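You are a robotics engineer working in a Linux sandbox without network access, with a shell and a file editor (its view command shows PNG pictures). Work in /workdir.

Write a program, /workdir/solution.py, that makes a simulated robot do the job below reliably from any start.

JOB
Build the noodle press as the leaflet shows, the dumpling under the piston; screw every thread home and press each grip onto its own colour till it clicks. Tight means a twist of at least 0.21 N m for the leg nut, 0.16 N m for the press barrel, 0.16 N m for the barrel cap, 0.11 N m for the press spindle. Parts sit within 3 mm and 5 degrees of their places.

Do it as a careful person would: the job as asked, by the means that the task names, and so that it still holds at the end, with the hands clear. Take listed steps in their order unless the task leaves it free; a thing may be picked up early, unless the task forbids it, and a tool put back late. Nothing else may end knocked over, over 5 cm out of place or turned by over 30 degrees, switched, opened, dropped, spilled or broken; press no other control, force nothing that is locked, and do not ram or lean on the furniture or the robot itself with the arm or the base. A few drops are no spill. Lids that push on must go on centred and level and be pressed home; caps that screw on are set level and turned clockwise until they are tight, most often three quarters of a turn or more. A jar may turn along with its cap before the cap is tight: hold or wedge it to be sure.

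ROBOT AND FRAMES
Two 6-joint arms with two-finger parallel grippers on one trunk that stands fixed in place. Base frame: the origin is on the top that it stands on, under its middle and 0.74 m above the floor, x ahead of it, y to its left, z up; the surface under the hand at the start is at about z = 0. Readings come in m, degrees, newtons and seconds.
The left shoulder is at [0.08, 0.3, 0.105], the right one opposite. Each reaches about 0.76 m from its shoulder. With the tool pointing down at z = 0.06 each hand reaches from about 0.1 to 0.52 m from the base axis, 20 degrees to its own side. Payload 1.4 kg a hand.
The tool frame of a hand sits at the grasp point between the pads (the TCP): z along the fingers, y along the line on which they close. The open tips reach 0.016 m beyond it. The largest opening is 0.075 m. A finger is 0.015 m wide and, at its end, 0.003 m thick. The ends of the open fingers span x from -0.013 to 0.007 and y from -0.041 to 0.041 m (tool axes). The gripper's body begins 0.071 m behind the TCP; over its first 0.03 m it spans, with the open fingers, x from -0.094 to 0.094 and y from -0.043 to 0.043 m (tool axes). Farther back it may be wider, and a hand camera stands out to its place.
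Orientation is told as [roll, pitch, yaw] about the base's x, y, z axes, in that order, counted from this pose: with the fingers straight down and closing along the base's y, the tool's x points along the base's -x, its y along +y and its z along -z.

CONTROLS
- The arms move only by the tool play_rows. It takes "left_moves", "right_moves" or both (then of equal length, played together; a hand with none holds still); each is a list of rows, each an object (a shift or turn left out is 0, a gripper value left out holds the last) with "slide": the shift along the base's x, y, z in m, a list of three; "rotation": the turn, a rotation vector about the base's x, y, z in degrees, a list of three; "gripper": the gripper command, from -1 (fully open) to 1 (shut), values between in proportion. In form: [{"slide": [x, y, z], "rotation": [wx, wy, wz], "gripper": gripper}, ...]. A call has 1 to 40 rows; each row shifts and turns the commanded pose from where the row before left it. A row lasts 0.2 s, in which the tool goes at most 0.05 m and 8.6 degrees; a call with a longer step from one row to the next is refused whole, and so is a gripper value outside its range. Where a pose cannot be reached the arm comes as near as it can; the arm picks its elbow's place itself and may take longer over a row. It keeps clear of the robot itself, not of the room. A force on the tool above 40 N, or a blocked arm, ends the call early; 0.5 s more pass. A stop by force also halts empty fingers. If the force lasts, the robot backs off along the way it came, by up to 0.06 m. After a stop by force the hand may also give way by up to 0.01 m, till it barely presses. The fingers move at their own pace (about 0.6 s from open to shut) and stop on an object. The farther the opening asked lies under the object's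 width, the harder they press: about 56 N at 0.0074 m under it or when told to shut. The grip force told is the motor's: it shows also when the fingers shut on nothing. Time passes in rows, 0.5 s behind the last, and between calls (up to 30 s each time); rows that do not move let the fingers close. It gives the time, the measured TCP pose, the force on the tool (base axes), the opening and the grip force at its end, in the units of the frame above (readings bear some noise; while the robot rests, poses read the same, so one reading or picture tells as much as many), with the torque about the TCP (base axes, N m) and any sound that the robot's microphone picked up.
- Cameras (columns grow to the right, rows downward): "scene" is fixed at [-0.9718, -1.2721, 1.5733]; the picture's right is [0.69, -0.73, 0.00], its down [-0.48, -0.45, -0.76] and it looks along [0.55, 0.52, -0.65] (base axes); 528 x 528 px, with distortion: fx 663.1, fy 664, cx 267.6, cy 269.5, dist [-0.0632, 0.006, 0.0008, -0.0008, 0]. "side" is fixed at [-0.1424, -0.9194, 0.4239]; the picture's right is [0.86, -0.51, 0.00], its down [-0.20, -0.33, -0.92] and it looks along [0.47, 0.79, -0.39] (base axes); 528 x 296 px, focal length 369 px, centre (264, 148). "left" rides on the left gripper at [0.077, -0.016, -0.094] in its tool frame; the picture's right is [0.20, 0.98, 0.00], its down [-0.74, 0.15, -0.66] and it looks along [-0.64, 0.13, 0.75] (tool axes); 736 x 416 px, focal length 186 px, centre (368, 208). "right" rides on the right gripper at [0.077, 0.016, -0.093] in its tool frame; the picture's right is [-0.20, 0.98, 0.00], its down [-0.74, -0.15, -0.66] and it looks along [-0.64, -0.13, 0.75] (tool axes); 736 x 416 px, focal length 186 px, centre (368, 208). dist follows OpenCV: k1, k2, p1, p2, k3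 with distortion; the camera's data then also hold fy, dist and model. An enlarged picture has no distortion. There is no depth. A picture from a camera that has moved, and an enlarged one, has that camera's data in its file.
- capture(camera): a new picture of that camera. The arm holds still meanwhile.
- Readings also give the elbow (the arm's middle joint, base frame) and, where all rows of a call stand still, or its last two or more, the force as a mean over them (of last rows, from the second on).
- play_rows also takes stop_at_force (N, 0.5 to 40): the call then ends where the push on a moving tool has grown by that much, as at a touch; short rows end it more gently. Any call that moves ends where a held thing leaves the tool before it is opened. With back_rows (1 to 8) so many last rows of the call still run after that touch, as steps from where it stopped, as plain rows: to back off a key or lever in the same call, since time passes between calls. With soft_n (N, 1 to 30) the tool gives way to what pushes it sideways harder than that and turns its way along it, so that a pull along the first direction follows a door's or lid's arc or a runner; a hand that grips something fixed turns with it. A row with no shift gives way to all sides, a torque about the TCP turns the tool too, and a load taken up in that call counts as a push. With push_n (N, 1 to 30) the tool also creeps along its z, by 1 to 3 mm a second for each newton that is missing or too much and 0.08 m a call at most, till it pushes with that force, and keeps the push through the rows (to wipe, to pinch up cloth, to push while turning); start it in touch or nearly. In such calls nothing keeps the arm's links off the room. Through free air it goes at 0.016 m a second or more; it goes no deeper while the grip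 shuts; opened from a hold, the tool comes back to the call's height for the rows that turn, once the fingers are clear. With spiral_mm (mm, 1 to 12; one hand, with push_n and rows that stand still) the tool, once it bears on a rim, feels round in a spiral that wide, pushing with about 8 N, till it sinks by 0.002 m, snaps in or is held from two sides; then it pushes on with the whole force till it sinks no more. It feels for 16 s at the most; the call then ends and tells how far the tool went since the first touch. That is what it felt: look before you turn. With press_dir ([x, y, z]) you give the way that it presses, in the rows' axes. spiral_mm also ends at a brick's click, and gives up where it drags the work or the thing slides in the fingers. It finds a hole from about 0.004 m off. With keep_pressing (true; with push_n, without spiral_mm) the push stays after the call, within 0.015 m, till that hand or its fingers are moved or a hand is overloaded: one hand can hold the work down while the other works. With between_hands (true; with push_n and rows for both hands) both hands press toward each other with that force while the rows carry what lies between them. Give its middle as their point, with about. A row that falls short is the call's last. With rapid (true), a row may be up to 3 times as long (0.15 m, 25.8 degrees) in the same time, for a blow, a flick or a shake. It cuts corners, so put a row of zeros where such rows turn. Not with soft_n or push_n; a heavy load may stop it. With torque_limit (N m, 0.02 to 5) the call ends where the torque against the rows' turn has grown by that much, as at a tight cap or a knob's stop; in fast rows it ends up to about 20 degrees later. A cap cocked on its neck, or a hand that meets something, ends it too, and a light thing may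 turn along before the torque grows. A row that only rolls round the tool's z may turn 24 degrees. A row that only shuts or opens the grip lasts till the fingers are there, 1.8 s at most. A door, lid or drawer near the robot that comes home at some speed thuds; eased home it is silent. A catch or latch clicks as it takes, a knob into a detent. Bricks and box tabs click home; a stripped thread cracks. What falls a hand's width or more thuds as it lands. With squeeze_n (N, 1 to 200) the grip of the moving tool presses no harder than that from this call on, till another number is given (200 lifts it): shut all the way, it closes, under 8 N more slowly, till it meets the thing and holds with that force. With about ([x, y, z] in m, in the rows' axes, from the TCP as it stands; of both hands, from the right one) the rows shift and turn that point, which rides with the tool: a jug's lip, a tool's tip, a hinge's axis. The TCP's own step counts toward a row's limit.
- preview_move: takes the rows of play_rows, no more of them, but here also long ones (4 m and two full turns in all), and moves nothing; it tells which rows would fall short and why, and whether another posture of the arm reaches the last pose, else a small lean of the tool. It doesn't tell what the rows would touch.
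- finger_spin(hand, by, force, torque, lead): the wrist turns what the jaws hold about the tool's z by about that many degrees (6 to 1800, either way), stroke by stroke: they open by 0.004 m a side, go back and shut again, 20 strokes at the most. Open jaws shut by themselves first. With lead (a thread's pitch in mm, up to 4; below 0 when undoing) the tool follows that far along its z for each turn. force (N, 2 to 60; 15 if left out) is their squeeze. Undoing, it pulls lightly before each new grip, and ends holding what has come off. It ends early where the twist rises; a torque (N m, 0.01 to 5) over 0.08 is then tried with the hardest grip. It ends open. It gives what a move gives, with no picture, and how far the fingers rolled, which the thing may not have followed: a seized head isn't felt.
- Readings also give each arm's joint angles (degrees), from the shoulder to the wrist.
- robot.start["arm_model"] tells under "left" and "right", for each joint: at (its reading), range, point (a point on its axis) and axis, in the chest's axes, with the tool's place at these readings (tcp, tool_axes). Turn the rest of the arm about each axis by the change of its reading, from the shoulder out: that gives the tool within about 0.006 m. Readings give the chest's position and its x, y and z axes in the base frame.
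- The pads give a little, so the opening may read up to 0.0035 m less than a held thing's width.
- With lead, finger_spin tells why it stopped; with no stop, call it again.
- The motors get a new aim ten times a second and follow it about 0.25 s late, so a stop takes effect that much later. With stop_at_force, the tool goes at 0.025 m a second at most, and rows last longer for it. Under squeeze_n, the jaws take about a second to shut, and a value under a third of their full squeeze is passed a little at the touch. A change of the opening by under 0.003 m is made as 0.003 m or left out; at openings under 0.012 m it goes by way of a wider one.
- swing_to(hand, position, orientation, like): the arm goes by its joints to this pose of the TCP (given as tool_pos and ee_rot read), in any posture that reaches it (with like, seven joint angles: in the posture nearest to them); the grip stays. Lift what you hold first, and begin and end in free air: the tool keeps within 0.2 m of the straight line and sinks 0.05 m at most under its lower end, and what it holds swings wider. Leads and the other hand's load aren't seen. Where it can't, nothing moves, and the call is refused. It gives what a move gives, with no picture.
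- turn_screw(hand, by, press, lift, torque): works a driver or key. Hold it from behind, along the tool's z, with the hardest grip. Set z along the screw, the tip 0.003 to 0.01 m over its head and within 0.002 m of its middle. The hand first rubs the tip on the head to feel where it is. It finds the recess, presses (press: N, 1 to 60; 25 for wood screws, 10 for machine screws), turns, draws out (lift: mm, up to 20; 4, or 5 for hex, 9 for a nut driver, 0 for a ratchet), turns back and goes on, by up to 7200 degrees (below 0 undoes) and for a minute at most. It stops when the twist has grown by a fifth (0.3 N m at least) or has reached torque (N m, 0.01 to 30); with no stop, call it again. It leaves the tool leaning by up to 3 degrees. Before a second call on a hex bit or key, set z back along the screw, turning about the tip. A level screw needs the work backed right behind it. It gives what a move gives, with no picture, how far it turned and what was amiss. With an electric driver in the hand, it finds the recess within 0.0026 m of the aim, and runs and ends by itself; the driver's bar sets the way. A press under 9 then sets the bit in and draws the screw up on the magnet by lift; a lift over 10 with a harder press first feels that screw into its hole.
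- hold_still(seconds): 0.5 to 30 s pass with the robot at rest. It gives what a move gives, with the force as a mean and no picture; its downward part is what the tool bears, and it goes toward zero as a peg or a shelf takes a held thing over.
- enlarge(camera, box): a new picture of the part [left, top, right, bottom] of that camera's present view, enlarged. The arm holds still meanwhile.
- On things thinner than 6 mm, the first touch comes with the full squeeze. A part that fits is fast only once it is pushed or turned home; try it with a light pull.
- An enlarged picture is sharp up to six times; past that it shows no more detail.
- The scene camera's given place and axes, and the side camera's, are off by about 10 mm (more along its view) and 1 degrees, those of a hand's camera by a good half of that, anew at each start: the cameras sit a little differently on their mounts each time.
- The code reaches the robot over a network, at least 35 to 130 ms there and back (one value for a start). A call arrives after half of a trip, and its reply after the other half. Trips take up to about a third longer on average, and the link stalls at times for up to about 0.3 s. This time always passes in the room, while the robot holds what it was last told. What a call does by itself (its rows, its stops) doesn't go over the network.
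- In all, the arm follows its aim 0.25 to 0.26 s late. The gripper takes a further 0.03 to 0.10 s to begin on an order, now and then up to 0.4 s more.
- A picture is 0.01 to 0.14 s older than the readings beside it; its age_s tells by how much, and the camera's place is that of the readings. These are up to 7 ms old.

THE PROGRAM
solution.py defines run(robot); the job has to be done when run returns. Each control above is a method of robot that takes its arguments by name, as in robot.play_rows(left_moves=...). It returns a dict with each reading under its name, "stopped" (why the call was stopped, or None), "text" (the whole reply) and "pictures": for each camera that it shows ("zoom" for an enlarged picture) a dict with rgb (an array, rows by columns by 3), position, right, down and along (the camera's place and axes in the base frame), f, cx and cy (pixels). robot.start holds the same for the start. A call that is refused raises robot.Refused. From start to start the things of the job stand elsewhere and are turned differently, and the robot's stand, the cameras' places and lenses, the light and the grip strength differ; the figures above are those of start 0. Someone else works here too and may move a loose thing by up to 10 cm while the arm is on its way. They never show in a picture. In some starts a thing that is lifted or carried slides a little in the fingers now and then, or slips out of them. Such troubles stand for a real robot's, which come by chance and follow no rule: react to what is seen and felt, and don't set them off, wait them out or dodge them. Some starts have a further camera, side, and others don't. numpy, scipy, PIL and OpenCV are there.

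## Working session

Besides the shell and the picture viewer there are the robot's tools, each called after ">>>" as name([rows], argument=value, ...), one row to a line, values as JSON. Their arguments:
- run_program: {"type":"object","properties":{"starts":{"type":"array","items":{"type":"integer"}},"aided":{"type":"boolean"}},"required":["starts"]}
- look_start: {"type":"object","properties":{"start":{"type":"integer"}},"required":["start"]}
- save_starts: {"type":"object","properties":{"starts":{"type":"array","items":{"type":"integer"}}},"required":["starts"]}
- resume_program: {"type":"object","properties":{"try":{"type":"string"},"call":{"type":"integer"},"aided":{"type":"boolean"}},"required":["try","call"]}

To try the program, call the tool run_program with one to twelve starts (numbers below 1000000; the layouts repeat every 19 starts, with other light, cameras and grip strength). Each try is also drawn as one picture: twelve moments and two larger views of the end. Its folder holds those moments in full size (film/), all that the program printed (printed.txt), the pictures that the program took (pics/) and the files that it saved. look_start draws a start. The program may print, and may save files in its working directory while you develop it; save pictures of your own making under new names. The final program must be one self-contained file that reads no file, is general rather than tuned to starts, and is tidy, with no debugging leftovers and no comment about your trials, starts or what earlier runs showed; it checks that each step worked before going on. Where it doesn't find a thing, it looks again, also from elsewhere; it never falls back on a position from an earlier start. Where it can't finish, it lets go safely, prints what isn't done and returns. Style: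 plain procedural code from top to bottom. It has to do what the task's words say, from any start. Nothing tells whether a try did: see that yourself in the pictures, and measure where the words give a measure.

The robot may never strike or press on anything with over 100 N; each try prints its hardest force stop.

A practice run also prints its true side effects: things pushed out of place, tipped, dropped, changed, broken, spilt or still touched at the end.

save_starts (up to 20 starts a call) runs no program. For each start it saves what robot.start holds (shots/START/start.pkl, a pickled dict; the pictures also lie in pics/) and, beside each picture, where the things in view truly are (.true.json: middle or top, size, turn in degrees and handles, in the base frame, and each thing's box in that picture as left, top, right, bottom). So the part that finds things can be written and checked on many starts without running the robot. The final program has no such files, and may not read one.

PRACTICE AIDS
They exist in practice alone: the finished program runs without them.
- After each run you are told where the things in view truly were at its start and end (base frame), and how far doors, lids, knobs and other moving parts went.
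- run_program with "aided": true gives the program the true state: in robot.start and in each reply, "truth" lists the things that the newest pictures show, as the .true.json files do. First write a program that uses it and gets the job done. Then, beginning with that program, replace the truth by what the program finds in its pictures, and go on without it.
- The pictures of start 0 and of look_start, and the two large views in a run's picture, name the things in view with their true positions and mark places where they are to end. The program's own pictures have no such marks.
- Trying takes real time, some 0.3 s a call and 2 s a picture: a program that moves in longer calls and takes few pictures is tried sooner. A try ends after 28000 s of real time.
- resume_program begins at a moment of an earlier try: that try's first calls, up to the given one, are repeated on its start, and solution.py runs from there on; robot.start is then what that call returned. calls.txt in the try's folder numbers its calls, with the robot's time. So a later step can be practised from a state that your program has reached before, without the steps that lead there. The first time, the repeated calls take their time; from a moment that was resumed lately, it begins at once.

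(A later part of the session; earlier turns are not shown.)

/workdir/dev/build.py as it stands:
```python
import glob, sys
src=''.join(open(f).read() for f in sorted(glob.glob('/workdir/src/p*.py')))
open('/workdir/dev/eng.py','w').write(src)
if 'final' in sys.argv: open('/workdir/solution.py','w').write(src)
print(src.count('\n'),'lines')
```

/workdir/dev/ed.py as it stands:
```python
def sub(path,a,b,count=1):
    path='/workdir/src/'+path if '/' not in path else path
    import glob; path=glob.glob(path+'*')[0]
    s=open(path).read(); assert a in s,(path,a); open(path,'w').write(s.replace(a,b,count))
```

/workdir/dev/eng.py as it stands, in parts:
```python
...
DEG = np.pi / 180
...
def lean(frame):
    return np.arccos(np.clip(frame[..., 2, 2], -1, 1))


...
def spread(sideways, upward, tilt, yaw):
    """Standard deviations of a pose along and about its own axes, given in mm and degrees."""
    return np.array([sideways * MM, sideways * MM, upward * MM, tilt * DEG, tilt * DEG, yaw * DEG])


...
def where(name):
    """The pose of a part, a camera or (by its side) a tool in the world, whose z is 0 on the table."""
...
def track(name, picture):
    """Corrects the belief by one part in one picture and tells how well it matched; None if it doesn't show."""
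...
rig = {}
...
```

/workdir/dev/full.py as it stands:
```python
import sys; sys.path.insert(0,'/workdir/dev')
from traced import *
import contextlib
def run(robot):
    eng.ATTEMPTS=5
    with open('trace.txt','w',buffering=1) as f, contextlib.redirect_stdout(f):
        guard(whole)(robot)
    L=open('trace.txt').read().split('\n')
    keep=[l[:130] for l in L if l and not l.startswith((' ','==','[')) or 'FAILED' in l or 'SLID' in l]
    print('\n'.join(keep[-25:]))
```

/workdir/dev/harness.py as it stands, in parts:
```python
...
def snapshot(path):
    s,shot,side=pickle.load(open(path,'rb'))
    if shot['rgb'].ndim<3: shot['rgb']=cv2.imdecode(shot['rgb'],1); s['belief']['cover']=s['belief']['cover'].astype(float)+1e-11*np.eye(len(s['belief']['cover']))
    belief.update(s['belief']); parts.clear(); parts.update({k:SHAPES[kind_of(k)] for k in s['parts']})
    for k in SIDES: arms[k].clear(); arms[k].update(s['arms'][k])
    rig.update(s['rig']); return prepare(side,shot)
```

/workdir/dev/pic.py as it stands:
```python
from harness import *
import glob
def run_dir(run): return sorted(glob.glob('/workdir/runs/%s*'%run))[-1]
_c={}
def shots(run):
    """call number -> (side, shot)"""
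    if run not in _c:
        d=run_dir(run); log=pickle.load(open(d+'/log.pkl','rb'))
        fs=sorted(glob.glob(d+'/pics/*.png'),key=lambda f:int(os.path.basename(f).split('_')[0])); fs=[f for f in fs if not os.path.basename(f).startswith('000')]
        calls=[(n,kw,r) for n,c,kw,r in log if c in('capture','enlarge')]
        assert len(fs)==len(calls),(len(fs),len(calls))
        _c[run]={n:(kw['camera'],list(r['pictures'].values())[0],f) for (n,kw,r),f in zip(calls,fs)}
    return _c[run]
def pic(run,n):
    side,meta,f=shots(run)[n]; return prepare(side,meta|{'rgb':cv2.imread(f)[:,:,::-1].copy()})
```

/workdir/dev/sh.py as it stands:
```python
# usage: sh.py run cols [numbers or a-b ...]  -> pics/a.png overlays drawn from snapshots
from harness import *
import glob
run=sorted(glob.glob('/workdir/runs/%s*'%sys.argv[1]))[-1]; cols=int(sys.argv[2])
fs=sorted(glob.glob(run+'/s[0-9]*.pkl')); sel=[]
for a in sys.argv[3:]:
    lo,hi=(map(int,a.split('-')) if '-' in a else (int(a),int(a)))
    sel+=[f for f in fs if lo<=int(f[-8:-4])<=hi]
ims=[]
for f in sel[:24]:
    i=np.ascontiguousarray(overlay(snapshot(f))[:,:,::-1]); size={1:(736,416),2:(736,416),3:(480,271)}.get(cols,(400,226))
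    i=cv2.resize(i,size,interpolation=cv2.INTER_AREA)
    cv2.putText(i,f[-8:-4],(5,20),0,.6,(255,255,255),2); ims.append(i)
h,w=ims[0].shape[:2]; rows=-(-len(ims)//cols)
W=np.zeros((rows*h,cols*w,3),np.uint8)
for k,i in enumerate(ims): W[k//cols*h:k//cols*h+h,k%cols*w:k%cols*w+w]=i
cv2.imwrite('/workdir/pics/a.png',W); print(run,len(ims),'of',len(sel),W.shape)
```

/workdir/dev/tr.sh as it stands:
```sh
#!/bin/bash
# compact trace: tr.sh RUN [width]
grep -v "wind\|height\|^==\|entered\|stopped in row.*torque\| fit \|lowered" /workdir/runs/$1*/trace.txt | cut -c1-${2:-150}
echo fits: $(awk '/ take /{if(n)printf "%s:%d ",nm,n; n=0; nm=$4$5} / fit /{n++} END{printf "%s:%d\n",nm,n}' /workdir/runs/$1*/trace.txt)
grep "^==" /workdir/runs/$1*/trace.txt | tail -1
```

```bash
cd /workdir; dev/tr.sh 094 150 | grep -v "comb \|way round" | sed -n '/DONE dish/,$p' | head -150
```

```text
[126 t144] DONE dish [([0.328, 0.242], -95.0, 0, 0.014)]
[126 t144] take leg 1 left cost 0.81 placing 0.29 tilt 15 [0.431 0.097 0.006]
[195 t231] DONE leg 1 [([0.295, 0.169], -114.0, 0, 0.014)]
[195 t231] take leg 2 left cost 1.10 placing 0.31 tilt 15 [0.435 0.041 0.005]
[229 t272] DONE leg 2 [([0.406, 0.251], -84.0, 0, 0.014)]
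[229 t272] take leg 3 left cost 1.56 placing 0.59 tilt 23 [ 0.436 -0.01   0.005]
[263 t315] DONE leg 3 [([0.279, 0.306], -54.0, 0, 0.014)]
[267 t318] take plate left cost 0.96 placing 0.53 tilt 0 [ 0.133  0.47  -0.   ]
[304 t360] DONE plate [([0.348, 0.245], -83.0, 0, 0.084)]
[304 t360] take spindle left cost 2.18 placing 0.85 tilt 38 [ 0.435 -0.07   0.008]
   [319] heard: thud
[319 t378] DROP spindle u 0.38 at [0.427 0.061 0.136] base [0.313 0.246]
spindle : dropped
[320 t379] find spindle
   [324 t383] combing; truth [([0.418, -0.003], 109, -0.005), ([0.246, -0.19], 90, 0.0)]
spindle : what was taken for it is something else
[336 t398] find spindle
   [345 t410] combing; truth [([0.418, -0.003], 109, -0.005), ([0.246, -0.19], 90, 0.0)]
[352 t418] found spindle [0.441 0.03  0.016] lean 92 [([0.418, -0.003], -50.0, 109, -0.005)]
   [358 t432] looked from elsewhere spindle 0.26 [([0.418, -0.003], -50.0, 109, -0.005)]
spindle : it is no longer where it was
[358 t432] find spindle
   [360 t434] looked from elsewhere spindle 0.72 [([0.418, -0.003], -50.0, 109, -0.005)]
[360 t434] found spindle [0.439 0.029 0.013] lean 97 [([0.418, -0.003], -50.0, 109, -0.005)]
   [367 t454] looked from elsewhere spindle 0.55 [([0.418, -0.003], -50.0, 109, -0.005)]
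[367 t454] RESCUE spindle left 0.2
[367 t454] take spindle left cost 0.22 placing 0.00 tilt 107 [0.439 0.028 0.015]
spindle : it is no longer where it was
[372 t463] find spindle
   [374 t466] looked from elsewhere spindle 0.69 [([0.418, -0.003], -50.0, 109, -0.005)]
[374 t466] found spindle [0.439 0.028 0.018] lean 97 [([0.418, -0.003], -50.0, 109, -0.005)]
   [383 t491] looked from elsewhere spindle 0.43 [([0.418, -0.003], -50.0, 109, -0.005)]
spindle : it is no longer where it was
[383 t491] find spindle
   [385 t494] looked from elsewhere spindle 0.67 [([0.418, -0.003], -50.0, 109, -0.005)]
[385 t494] found spindle [0.441 0.027 0.019] lean 100 [([0.418, -0.003], -50.0, 109, -0.005)]
   [395 t509] looked from elsewhere spindle 0.52 [([0.418, -0.003], -50.0, 109, -0.005)]
[395 t509] RESCUE spindle right 1.5
[395 t509] take spindle right cost 1.46 placing 0.00 tilt 67 [0.442 0.028 0.019]
spindle : it is no longer where it was
[400 t520] find spindle
   [403 t528] looked from elsewhere spindle 0.69 [([0.418, -0.003], -50.0, 109, -0.005)]
[403 t528] found spindle [0.442 0.025 0.021] lean 103 [([0.418, -0.003], -50.0, 109, -0.005)]
   [484 t574] looked from elsewhere spindle 0.50 [([0.418, -0.003], -50.0, 109, -0.005)]
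[484 t574] RESCUE spindle right 1.5
[484 t574] take spindle right cost 1.49 placing 0.00 tilt 77 [0.443 0.025 0.021]
spindle : it is no longer where it was
[489 t582] find spindle
   [492 t590] looked from elsewhere spindle 0.74 [([0.418, -0.003], -50.0, 109, -0.005)]
[492 t590] found spindle [0.44  0.028 0.019] lean 104 [([0.418, -0.003], -50.0, 109, -0.005)]
   [499 t606] looked from elsewhere spindle 0.63 [([0.418, -0.003], -50.0, 109, -0.005)]
[499 t606] RESCUE spindle right -0.9
[499 t606] take spindle right cost -0.90 placing 0.00 tilt 62 [0.439 0.031 0.021]
spindle : it is no longer where it was
[505 t617] find spindle
   [508 t626] looked from elsewhere spindle 0.71 [([0.418, -0.003], -50.0, 109, -0.005)]
[508 t626] found spindle [0.443 0.026 0.023] lean 105 [([0.418, -0.003], -50.0, 109, -0.005)]
   [532 t650] looked from elsewhere spindle 0.69 [([0.418, -0.003], -50.0, 109, -0.005)]
[532 t650] RESCUE spindle right 0.7
[532 t650] take spindle right cost 0.74 placing 0.00 tilt 92 [0.442 0.026 0.024]
spindle : it is no longer where it was
[537 t661] FAILED spindle
[537 t661] take piston left cost 0.84 placing 0.59 tilt 30 [ 0.216 -0.105  0.   ]
   [553] heard: thud
[553 t683] DROP piston u 0.47 at [0.327 0.056 0.112] base [0.314 0.248]
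piston : dropped
[554 t684] find piston
[563 t695] found piston [0.414 0.131 0.025] lean 131 [([0.413, 0.12], 70.0, 130, -0.02)]
[563 t695] take piston left cost 2.36 placing 1.05 tilt 105 [0.414 0.131 0.025]
[580 t716] set down piston
[591 t735] take piston left cost 0.41 placing 0.12 tilt 60 [0.204 0.505 0.024]
   [605] heard: thud
[605 t750] DROP piston u 0.61 at [0.308 0.368 0.114] base [0.315 0.248]
piston : dropped
[606 t752] find piston
[614 t757] found piston [0.209 0.419 0.002] lean 0 [([0.223, 0.413], 146.0, 0, 0.0)]
[616 t758] take piston left cost 0.75 placing 0.59 tilt 23 [0.209 0.419 0.002]
[633 t773] DROP piston u 0.75 at [0.315 0.307 0.154] base [0.314 0.248]
piston : dropped
[634 t774] find piston
   [640 t778] combing; truth [([0.396, 0.411], 4, 0.003)]
piston : what was taken for it is something else
[659 t797] find piston
   [669 t808] combing; truth [([0.396, 0.411], 4, 0.003)]
piston : what was taken for it is something else
[678 t819] find piston
   [694 t838] combing; truth [([0.396, 0.411], 4, 0.003)]
piston : what was taken for it is something else
[702 t850] find piston
   [720 t880] combing; truth [([0.396, 0.411], 4, 0.003)]
[738 t898] found piston [0.371 0.411 0.035] lean 141 [([0.396, 0.411], 134.0, 4, 0.003)]
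[741 t901] take piston left cost 2.75 placing 1.39 tilt 120 [0.371 0.411 0.035]
piston : it is no longer where it was
[745 t908] find piston
   [747 t912] looked from elsewhere piston 0.41 [([0.396, 0.411], 134.0, 4, 0.003)]
piston : what was taken for it is something else
[768 t934] find piston
   [771 t938] looked from elsewhere piston 0.35 [([0.396, 0.411], 134.0, 4, 0.003)]
   [799 t969] combing; truth [([0.396, 0.411], 4, 0.003)]
[806 t977] found piston [0.38  0.418 0.006] lean 3 [([0.396, 0.411], 134.0, 4, 0.003)]
[806 t977] take piston left cost 2.41 placing 0.35 tilt 8 [0.38  0.418 0.006]
[819 t991] set down piston
[828 t1005] take piston left cost 1.68 placing 0.84 tilt 30 [0.118 0.52  0.   ]
[846 t1024] ARRIVED piston attempt 5
[846 t1024] set down piston
[858 t1038] take red grip right cost 1.54 placing 1.38 tilt 90 [ 0.227 -0.181  0.01 ]
[874 t1056] set down red grip
[887 t1072] take red grip left cost 0.57 placing 0.26 tilt 82 [0.119 0.01  0.01 ]
   [905] heard: thud
[905 t1092] DROP red grip u 0.63 at [0.321 0.126 0.162] base [0.313 0.248]
red grip : dropped
[906 t1093] find red grip
[912 t1098] found red grip [0.417 0.109 0.004] lean 89 [([0.405, 0.101], 104.0, 90, -0.003)]
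   [937 t1129] looked from elsewhere red grip 0.82 [([0.405, 0.101], 104.0, 90, -0.003)]
[937 t1129] RESCUE red grip right -1.7
[937 t1129] take red grip right cost -1.68 placing 0.00 tilt 53 [0.417 0.111 0.005]
   [955 t1153] SLID red grip 0.94 [-1.2  1.1  6.7 -0.1  9.1 -0.1]
[957 t1156] set down red grip
[972 t1174] take red grip right cost 1.10 placing 0.81 tilt 90 [ 0.336 -0.381  0.01 ]
[989 t1189] set down red grip
[1003 t1208] take red grip left cost 0.57 placing 0.26 tilt 82 [ 0.15  -0.007  0.01 ]
   [1023] heard: thud
[1023 t1226] DROP red grip u 0.52 at [0.314 0.095 0.145] base [0.314 0.248]
red grip : dropped
[1024 t1227] find red grip
[1030 t1232] found red grip [0.399 0.129 0.011] lean 91 [([0.404, 0.109], -19.0, 90, -0.003)]
[1030 t1232] take red grip left cost 1.01 placing 0.48 tilt 75 [0.399 0.129 0.011]
[1052 t1259] ARRIVED red grip attempt 0
[1052 t1259] set down red grip
[1063 t1273] take green grip left cost 1.36 placing 0.02 tilt 60 [ 0.079 -0.14   0.01 ]
   [1086] heard: thud
[1086 t1295] DROP green grip u 0.49 at [ 0.248 -0.021  0.154] base [0.314 0.248]
green grip : dropped
[1087 t1296] find green grip
[1094 t1306] found green grip [ 0.299 -0.115  0.007] lean 88 []
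[1105 t1316] take green grip right cost 1.93 placing 1.42 tilt 75 [ 0.299 -0.115  0.007]
[1122 t1336] set down green grip
[1136 t1355] take green grip left cost 0.58 placing 0.26 tilt 82 [ 0.127 -0.013  0.01 ]
   [1156] heard: thud
[1156 t1374] DROP green grip u 0.50 at [0.301 0.082 0.141] base [0.314 0.248]
green grip : dropped
[1157 t1375] find green grip
[1164 t1380] found green grip [0.354 0.08  0.009] lean 87 []
[1164 t1380] take green grip left cost 0.92 placing 0.26 tilt 82 [0.354 0.08  0.009]
[1181 t1400] ARRIVED green grip attempt 0
[1181 t1400] set down green grip
[1190 t1412] take cap left cost 1.48 placing 1.10 tilt 15 [ 0.274 -0.035  0.   ]
[1208 t1432] DROP cap u 0.31 at [0.318 0.051 0.076] base [0.314 0.249]
cap : dropped
[1209 t1434] find cap
```

```bash
cd /workdir && python dev/sh.py 094 3 350-372 508-537
```

```text
/workdir/runs/094_start14 11 of 11 (1084, 1440, 3)
```

View /workdir/pics/a.png

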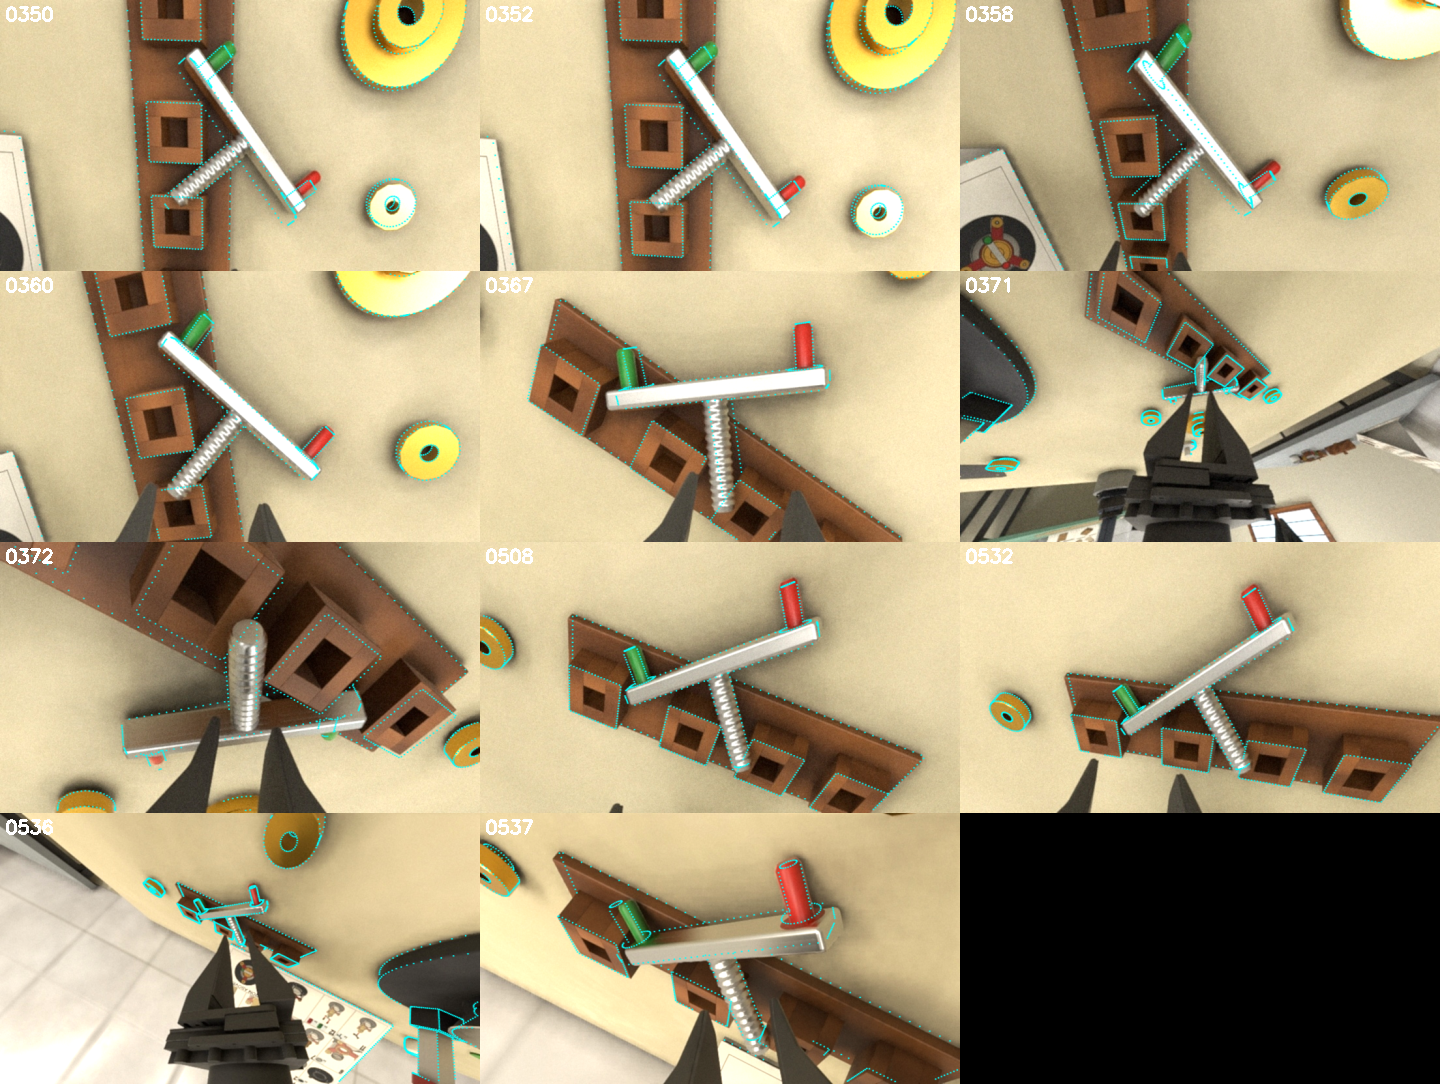

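```bash
cd /workdir && PYTHONPATH=dev python - <<'E'
from ed import sub
sub('p4','''    if holder == "cap":
''','''    if holder is None and name in rig["last seen"]:
        shifts.append((0.65, spread(4, 4, 6, 4)))
    if holder == "cap":
''')
E
python dev/build.py; cat > /tmp/a.py <<'E'
import sys; sys.path.insert(0,'/workdir/dev')
from pic import *
for snap,n in ((532,537),(367,372),(352,358)):
    import glob
    p=snapshot('/workdir/runs/094_start14/s%04d.pkl'%n)
    print(n,'before',where('spindle')[:3,3].round(3),round(lean(where('spindle'))/DEG))
    for k in range(2): print(track('spindle',p), where('spindle')[:3,3].round(3),round(lean(where('spindle'))/DEG))
E
python /tmp/a.py; sed -i 's/eng.ATTEMPTS=5/eng.ATTEMPTS=6/' dev/full.py; cp dev/full.py solution.py
```

```text
2661 lines
537 before [0.449 0.022 0.024] 105
0.6729054664539924 [0.44  0.027 0.031] 107
0.684262845598398 [0.44  0.027 0.031] 107
372 before [0.439 0.028 0.016] 97
0.6242833695202424 [0.438 0.028 0.029] 109
0.6938413325541097 [0.435 0.027 0.036] 115
358 before [0.442 0.029 0.016] 92
0.7014197145116463 [0.437 0.026 0.02 ] 101
0.7191734261503621 [0.437 0.026 0.021] 101
```

>>> run_program(starts=[10,13], aided=true)

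```text
start 10: the program ran to its end; ended at 1698 s after 1165 calls; force stops 0; side effects: none; picture: runs/095_start10/film.png
truly, at the start (base frame, m): press base middle [0.337, 0.294, 0.018], turned -94.0 degrees; noodle dish middle [0.32, 0.724, 0.014], turned -78.0 degrees; press leg middle [0.444, 0.122, 0.054], turned -92.0 degrees; press leg middle [0.442, 0.072, 0.054], turned -92.0 degrees; press leg middle [0.44, 0.022, 0.054], turned -92.0 degrees; press top plate middle [0.264, 0.514, 0.009], turned -75.0 degrees; noodle die middle [0.235, 0.09, 0.008], turned 77.0 degrees; rice dumpling middle [0.425, 0.45, 0.018], turned 50.0 degrees; press piston middle [0.308, -0.237, 0.015], turned -94.0 degrees; leg nut middle [0.471, -0.103, 0.007], turned -20.0 degrees; leg nut middle [0.336, -0.137, 0.007], turned 100.0 degrees; press barrel middle [0.452, 0.749, 0.039], turned 156.0 degrees; barrel cap middle [0.299, -0.06, 0.014], turned 97.0 degrees; press spindle middle [0.438, -0.038, 0.046], turned -2.0 degrees; red spindle grip middle [0.552, -0.008, 0.011], turned 152.0 degrees; green spindle grip middle [0.124, 0.006, 0.011], turned 46.0 degrees
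truly, at the end (base frame, m): press base middle [0.338, 0.294, 0.018], turned -94.0 degrees; noodle dish middle [0.339, 0.293, 0.028], turned -143.0 degrees; press leg middle [0.417, 0.289, 0.062], turned -95.0 degrees; press leg middle [0.302, 0.365, 0.062], turned -64.0 degrees; press leg middle [0.293, 0.227, 0.062], turned -125.0 degrees; press top plate middle [0.357, 0.293, 0.092], turned -94.0 degrees; noodle die middle [0.338, 0.293, 0.101], turned 118.0 degrees; rice dumpling middle [0.337, 0.294, 0.115], turned 45.0 degrees; leg nut middle [0.417, 0.289, 0.101], turned -8.0 degrees; leg nut middle [0.293, 0.227, 0.101], turned -172.0 degrees; press barrel middle [0.337, 0.294, 0.133], turned 121.0 degrees; barrel cap middle [0.337, 0.294, 0.176], turned -176.0 degrees; press spindle middle [0.337, 0.294, 0.208], turned 5.0 degrees; red spindle grip middle [0.295, 0.29, 0.243], turned 94.0 degrees; green spindle grip middle [0.379, 0.297, 0.243], turned 111.0 degrees; green coaster middle [0.47, 0.57, 0.002], turned -90.0 degrees
   [134 t145] SLID dish 0.82 [ 0.5  4.7  5.5  2.4 -4.2  3.8]
   [136 t146] SLID dish 0.88 [ 2.1  2.7 -4.5  0.5 -1.1  0.2]
nut 2: it is no longer where it was
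   [952 t1447] SLID red grip 0.69 [ 3.3  0.2  2.4 -0.3 -1.5  0.1]
The press is built.

start 13: the program ran to its end; ended at 1973 s after 1388 calls; force stops 0; side effects: none; picture: runs/095_start13/film.png
truly, at the start (base frame, m): press base middle [0.41, 0.203, 0.018], turned 2.0 degrees; noodle dish middle [0.098, 0.457, 0.014], turned -113.0 degrees; press leg middle [0.492, 0.044, 0.054], turned -108.0 degrees; press leg middle [0.476, -0.003, 0.054], turned -108.0 degrees; press leg middle [0.46, -0.051, 0.054], turned -108.0 degrees; press top plate middle [0.345, 0.42, 0.009], turned -90.0 degrees; noodle die middle [0.197, 0.111, 0.008], turned -75.0 degrees; rice dumpling middle [0.315, 0.58, 0.018], turned -165.0 degrees; press piston middle [0.281, -0.081, 0.015], turned -49.0 degrees; leg nut middle [0.461, -0.217, 0.007], turned -82.0 degrees; leg nut middle [0.193, 0.251, 0.007], turned -65.0 degrees; leg nut middle [0.368, 0.0, 0.007], turned -144.0 degrees; press barrel middle [0.5, 0.609, 0.039], turned 149.0 degrees; barrel cap middle [0.193, -0.284, 0.014], turned -89.0 degrees; press spindle middle [0.441, -0.107, 0.046], turned -18.0 degrees; red spindle grip middle [0.275, 0.123, 0.011], turned -4.0 degrees
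truly, at the end (base frame, m): press base middle [0.409, 0.203, 0.018], turned 2.0 degrees; noodle dish middle [0.41, 0.202, 0.028], turned -159.0 degrees; press leg middle [0.407, 0.283, 0.062], turned -91.0 degrees; press leg middle [0.341, 0.161, 0.062], turned -151.0 degrees; press leg middle [0.479, 0.164, 0.062], turned -118.0 degrees; press top plate middle [0.427, 0.194, 0.092], turned -118.0 degrees; noodle die middle [0.408, 0.202, 0.101], turned -26.0 degrees; rice dumpling middle [0.409, 0.202, 0.115], turned 130.0 degrees; press piston middle [0.41, 0.203, 0.148], turned -19.0 degrees; leg nut middle [0.479, 0.164, 0.101], turned -73.0 degrees; leg nut middle [0.341, 0.161, 0.101], turned -23.0 degrees; leg nut middle [0.407, 0.283, 0.101], turned -126.0 degrees; press barrel middle [0.409, 0.203, 0.133], turned 130.0 degrees; barrel cap middle [0.409, 0.203, 0.176], turned 11.0 degrees; press spindle middle [0.409, 0.203, 0.208], turned -18.0 degrees; red spindle grip middle [0.369, 0.216, 0.243], turned 174.0 degrees
   [105 t122] SLID dish 0.85 [ 1.8  1.6  7.8 -4.2 -6.9  2.6]
nut 3: the fingers did not close on it
nut 3: the fingers did not close on it
nut 3: the hand could not get round it
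green grip: it does not show in the hand
green grip: it does not show in the hand
green grip: it does not show well
green grip: it does not show well
green grip: it does not show well
green grip: it does not show well
[1386 t1965] FAILED green grip []
Not done: green grip
```

```bash
cd /workdir; dev/tr.sh 095_start13 170 | grep -v "comb \|way round" | sed -n '/DONE nut 2/,/DONE nut 3/p;/DONE spindle/,$p' | head -90
```

```text
[408 t610] DONE nut 2 [([0.341, 0.161], -24.0, 0, 0.094)]
[471 t611] take nut 3 left cost 5.01 placing 1.44 tilt 45 [ 0.46  -0.223  0.   ]
nut 3: the fingers did not close on it
[506 t672] find nut 3
   [515 t692] looked from elsewhere nut 3 0.80 [([0.478, 0.165], -122.0, 1, 0.101)]
[515 t692] found nut 3 [0.477 0.16  0.102] lean 2 [([0.478, 0.165], -122.0, 1, 0.101)]
   [518 t700] looked from elsewhere nut 3 0.60 [([0.478, 0.165], -122.0, 1, 0.101)]
nut 3: the fingers did not close on it
[529 t722] find nut 3
   [535 t730] looked from elsewhere nut 3 0.62 [([0.48, 0.165], 94.0, 0, 0.101)]
[535 t730] found nut 3 [0.478 0.159 0.101] lean 1 [([0.48, 0.165], 94.0, 0, 0.101)]
nut 3: the hand could not get round it
   [541 t740] looked from elsewhere nut 3 0.67 [([0.48, 0.165], 94.0, 0, 0.101)]
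   [585 t852] tighten nut 3 [-19.0, -89.0, 149.0, 2.0]
   [598 t870] tightened True twist 0.54 F[ 3 -5  6] T0.53 g26.0 [-19.0, -89.0, 149.0, 2.0]
[600 t873] DONE nut 3 [([0.479, 0.164], -73.0, 0, 0.094)]
[1139 t1636] DONE spindle [([0.409, 0.203], -18.0, 0, 0.168)]
[1139 t1636] take red grip left cost 2.06 placing 1.53 tilt 60 [0.287 0.116 0.01 ]
[1152 t1649] set down red grip
[1162 t1664] take red grip left cost 0.78 placing 0.07 tilt 60 [0.134 0.551 0.01 ]
   [1192 t1705] pinch red grip left [-18.0, 11.0, 130.0, 2.0] [([0.369, 0.216], 177.0, 0, 0.23)]
   [1202] heard: snap
   [1202 t1723] tighten spindle [-18.0, 11.0, 130.0, 2.0]
   [1204 t1725] nip 3.3 twist 0.33 F[ 5 -4 -1] T0.24 g36.4 [-19.0, 11.0, 130.0, 2.0]
   [1204 t1725] tightened True twist 0.33 F[ 5 -4 -1] T0.24 g36.4 [-19.0, 11.0, 130.0, 2.0]
[1207 t1728] DONE red grip [([0.369, 0.216], 174.0, 0, 0.229)]
[1210 t1730] take green grip right cost 1.91 placing 1.72 tilt 90 [ 0.261 -0.189  0.01 ]
[1226 t1753] set down green grip
[1239 t1779] take green grip left cost 0.87 placing 0.34 tilt 75 [0.159 0.012 0.01 ]
green grip: it does not show in the hand
[1265 t1808] set down green grip
[1277 t1826] take green grip left cost 1.09 placing 0.42 tilt 75 [0.105 0.49  0.01 ]
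green grip: it does not show in the hand
[1299 t1848] set down green grip
[1307 t1862] take green grip left cost 1.42 placing 0.87 tilt 75 [0.136 0.487 0.01 ]
   [1335 t1896] pinch green grip left [-18.0, 11.0, 130.0, 2.0] []
   [1346 t1910] looked from elsewhere green grip 0.83 []
green grip: it does not show well
   [1348 t1912] looked from elsewhere green grip 0.81 []
   [1348 t1912] pinch green grip left [-18.0, 11.0, 130.0, 2.0] []
   [1362 t1935] looked from elsewhere green grip 0.90 []
green grip: it does not show well
   [1364 t1937] looked from elsewhere green grip 0.79 []
   [1364 t1937] pinch green grip left [-18.0, 11.0, 130.0, 2.0] []
   [1375 t1951] looked from elsewhere green grip 0.77 []
green grip: it does not show well
   [1377 t1953] looked from elsewhere green grip 0.76 []
   [1377 t1953] pinch green grip left [-18.0, 11.0, 130.0, 2.0] []
   [1386 t1965] looked from elsewhere green grip 0.90 []
green grip: it does not show well
[1386 t1965] FAILED green grip []
Not done: green grip
fits: dishleft:2 leg1:1 leg2:1 leg3:5 plateleft:1 nut1:3 nut2:1 nut3:1 dieleft:1 barrelleft:2 dumplingleft:1 pistonleft:1 capleft:4 spindleleft:2 redgrip:1 greengrip:1
== [1388] end  sim 1973 real 2104 (waiting 1936)
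```

```bash
cd /workdir && python dev/sh.py 095_start13 3 1255-1266 1325-1348; grep -A12 "^.125[0-9]" runs/095_start13/matches.txt | head -8 | cut -c1-150;  sed -n '/^.132[0-9]/,/^.1348/p' runs/095_start13/matches.txt | cut -c1-120
```

```text
/workdir/runs/095_start13 11 of 11 (1084, 1440, 3)
[1252] green grip 0.55
[1256] green grip 0.71
[1259] green grip 0.69
[1263] spindle 0.80 red grip 1.00 leaflet 0.68
[1264] 
[1265] 
[1269] green grip 0.82
[1275] green grip 0.97
[1320] green grip 0.70
[1323] spindle 0.86 green grip 0.69 leaflet 0.98
[1335] spindle 0.56 green grip 0.94 red grip 0.95
[1339] spindle 0.79 green grip 0.71 cap 0.76 red grip 0.97 leaflet 0.96
[1341] spindle 1.00 red grip 0.96 cap 0.65 leaflet 0.98 rack 0.39
[1342] red grip 1.00
[1346] spindle 0.78 green grip 0.83 nut 3 0.14 rack 0.84
[1348] spindle 0.95 green grip 0.81 nut 3 0.29 rack 0.42
```

```bash
cd /workdir; ls; wc -l src/*.py
```

```text
dev
mc
pics
runs
shots
solution.py
src
start0
   154 src/p1_arm.py
   238 src/p2_shapes.py
   178 src/p3_belief.py
   281 src/p4_sight.py
   293 src/p5_motion.py
   473 src/p6_finding.py
   455 src/p7_handling.py
   152 src/p8_fitting.py
   156 src/p9_screwing.py
   281 src/pa_job.py
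  2661 total
```

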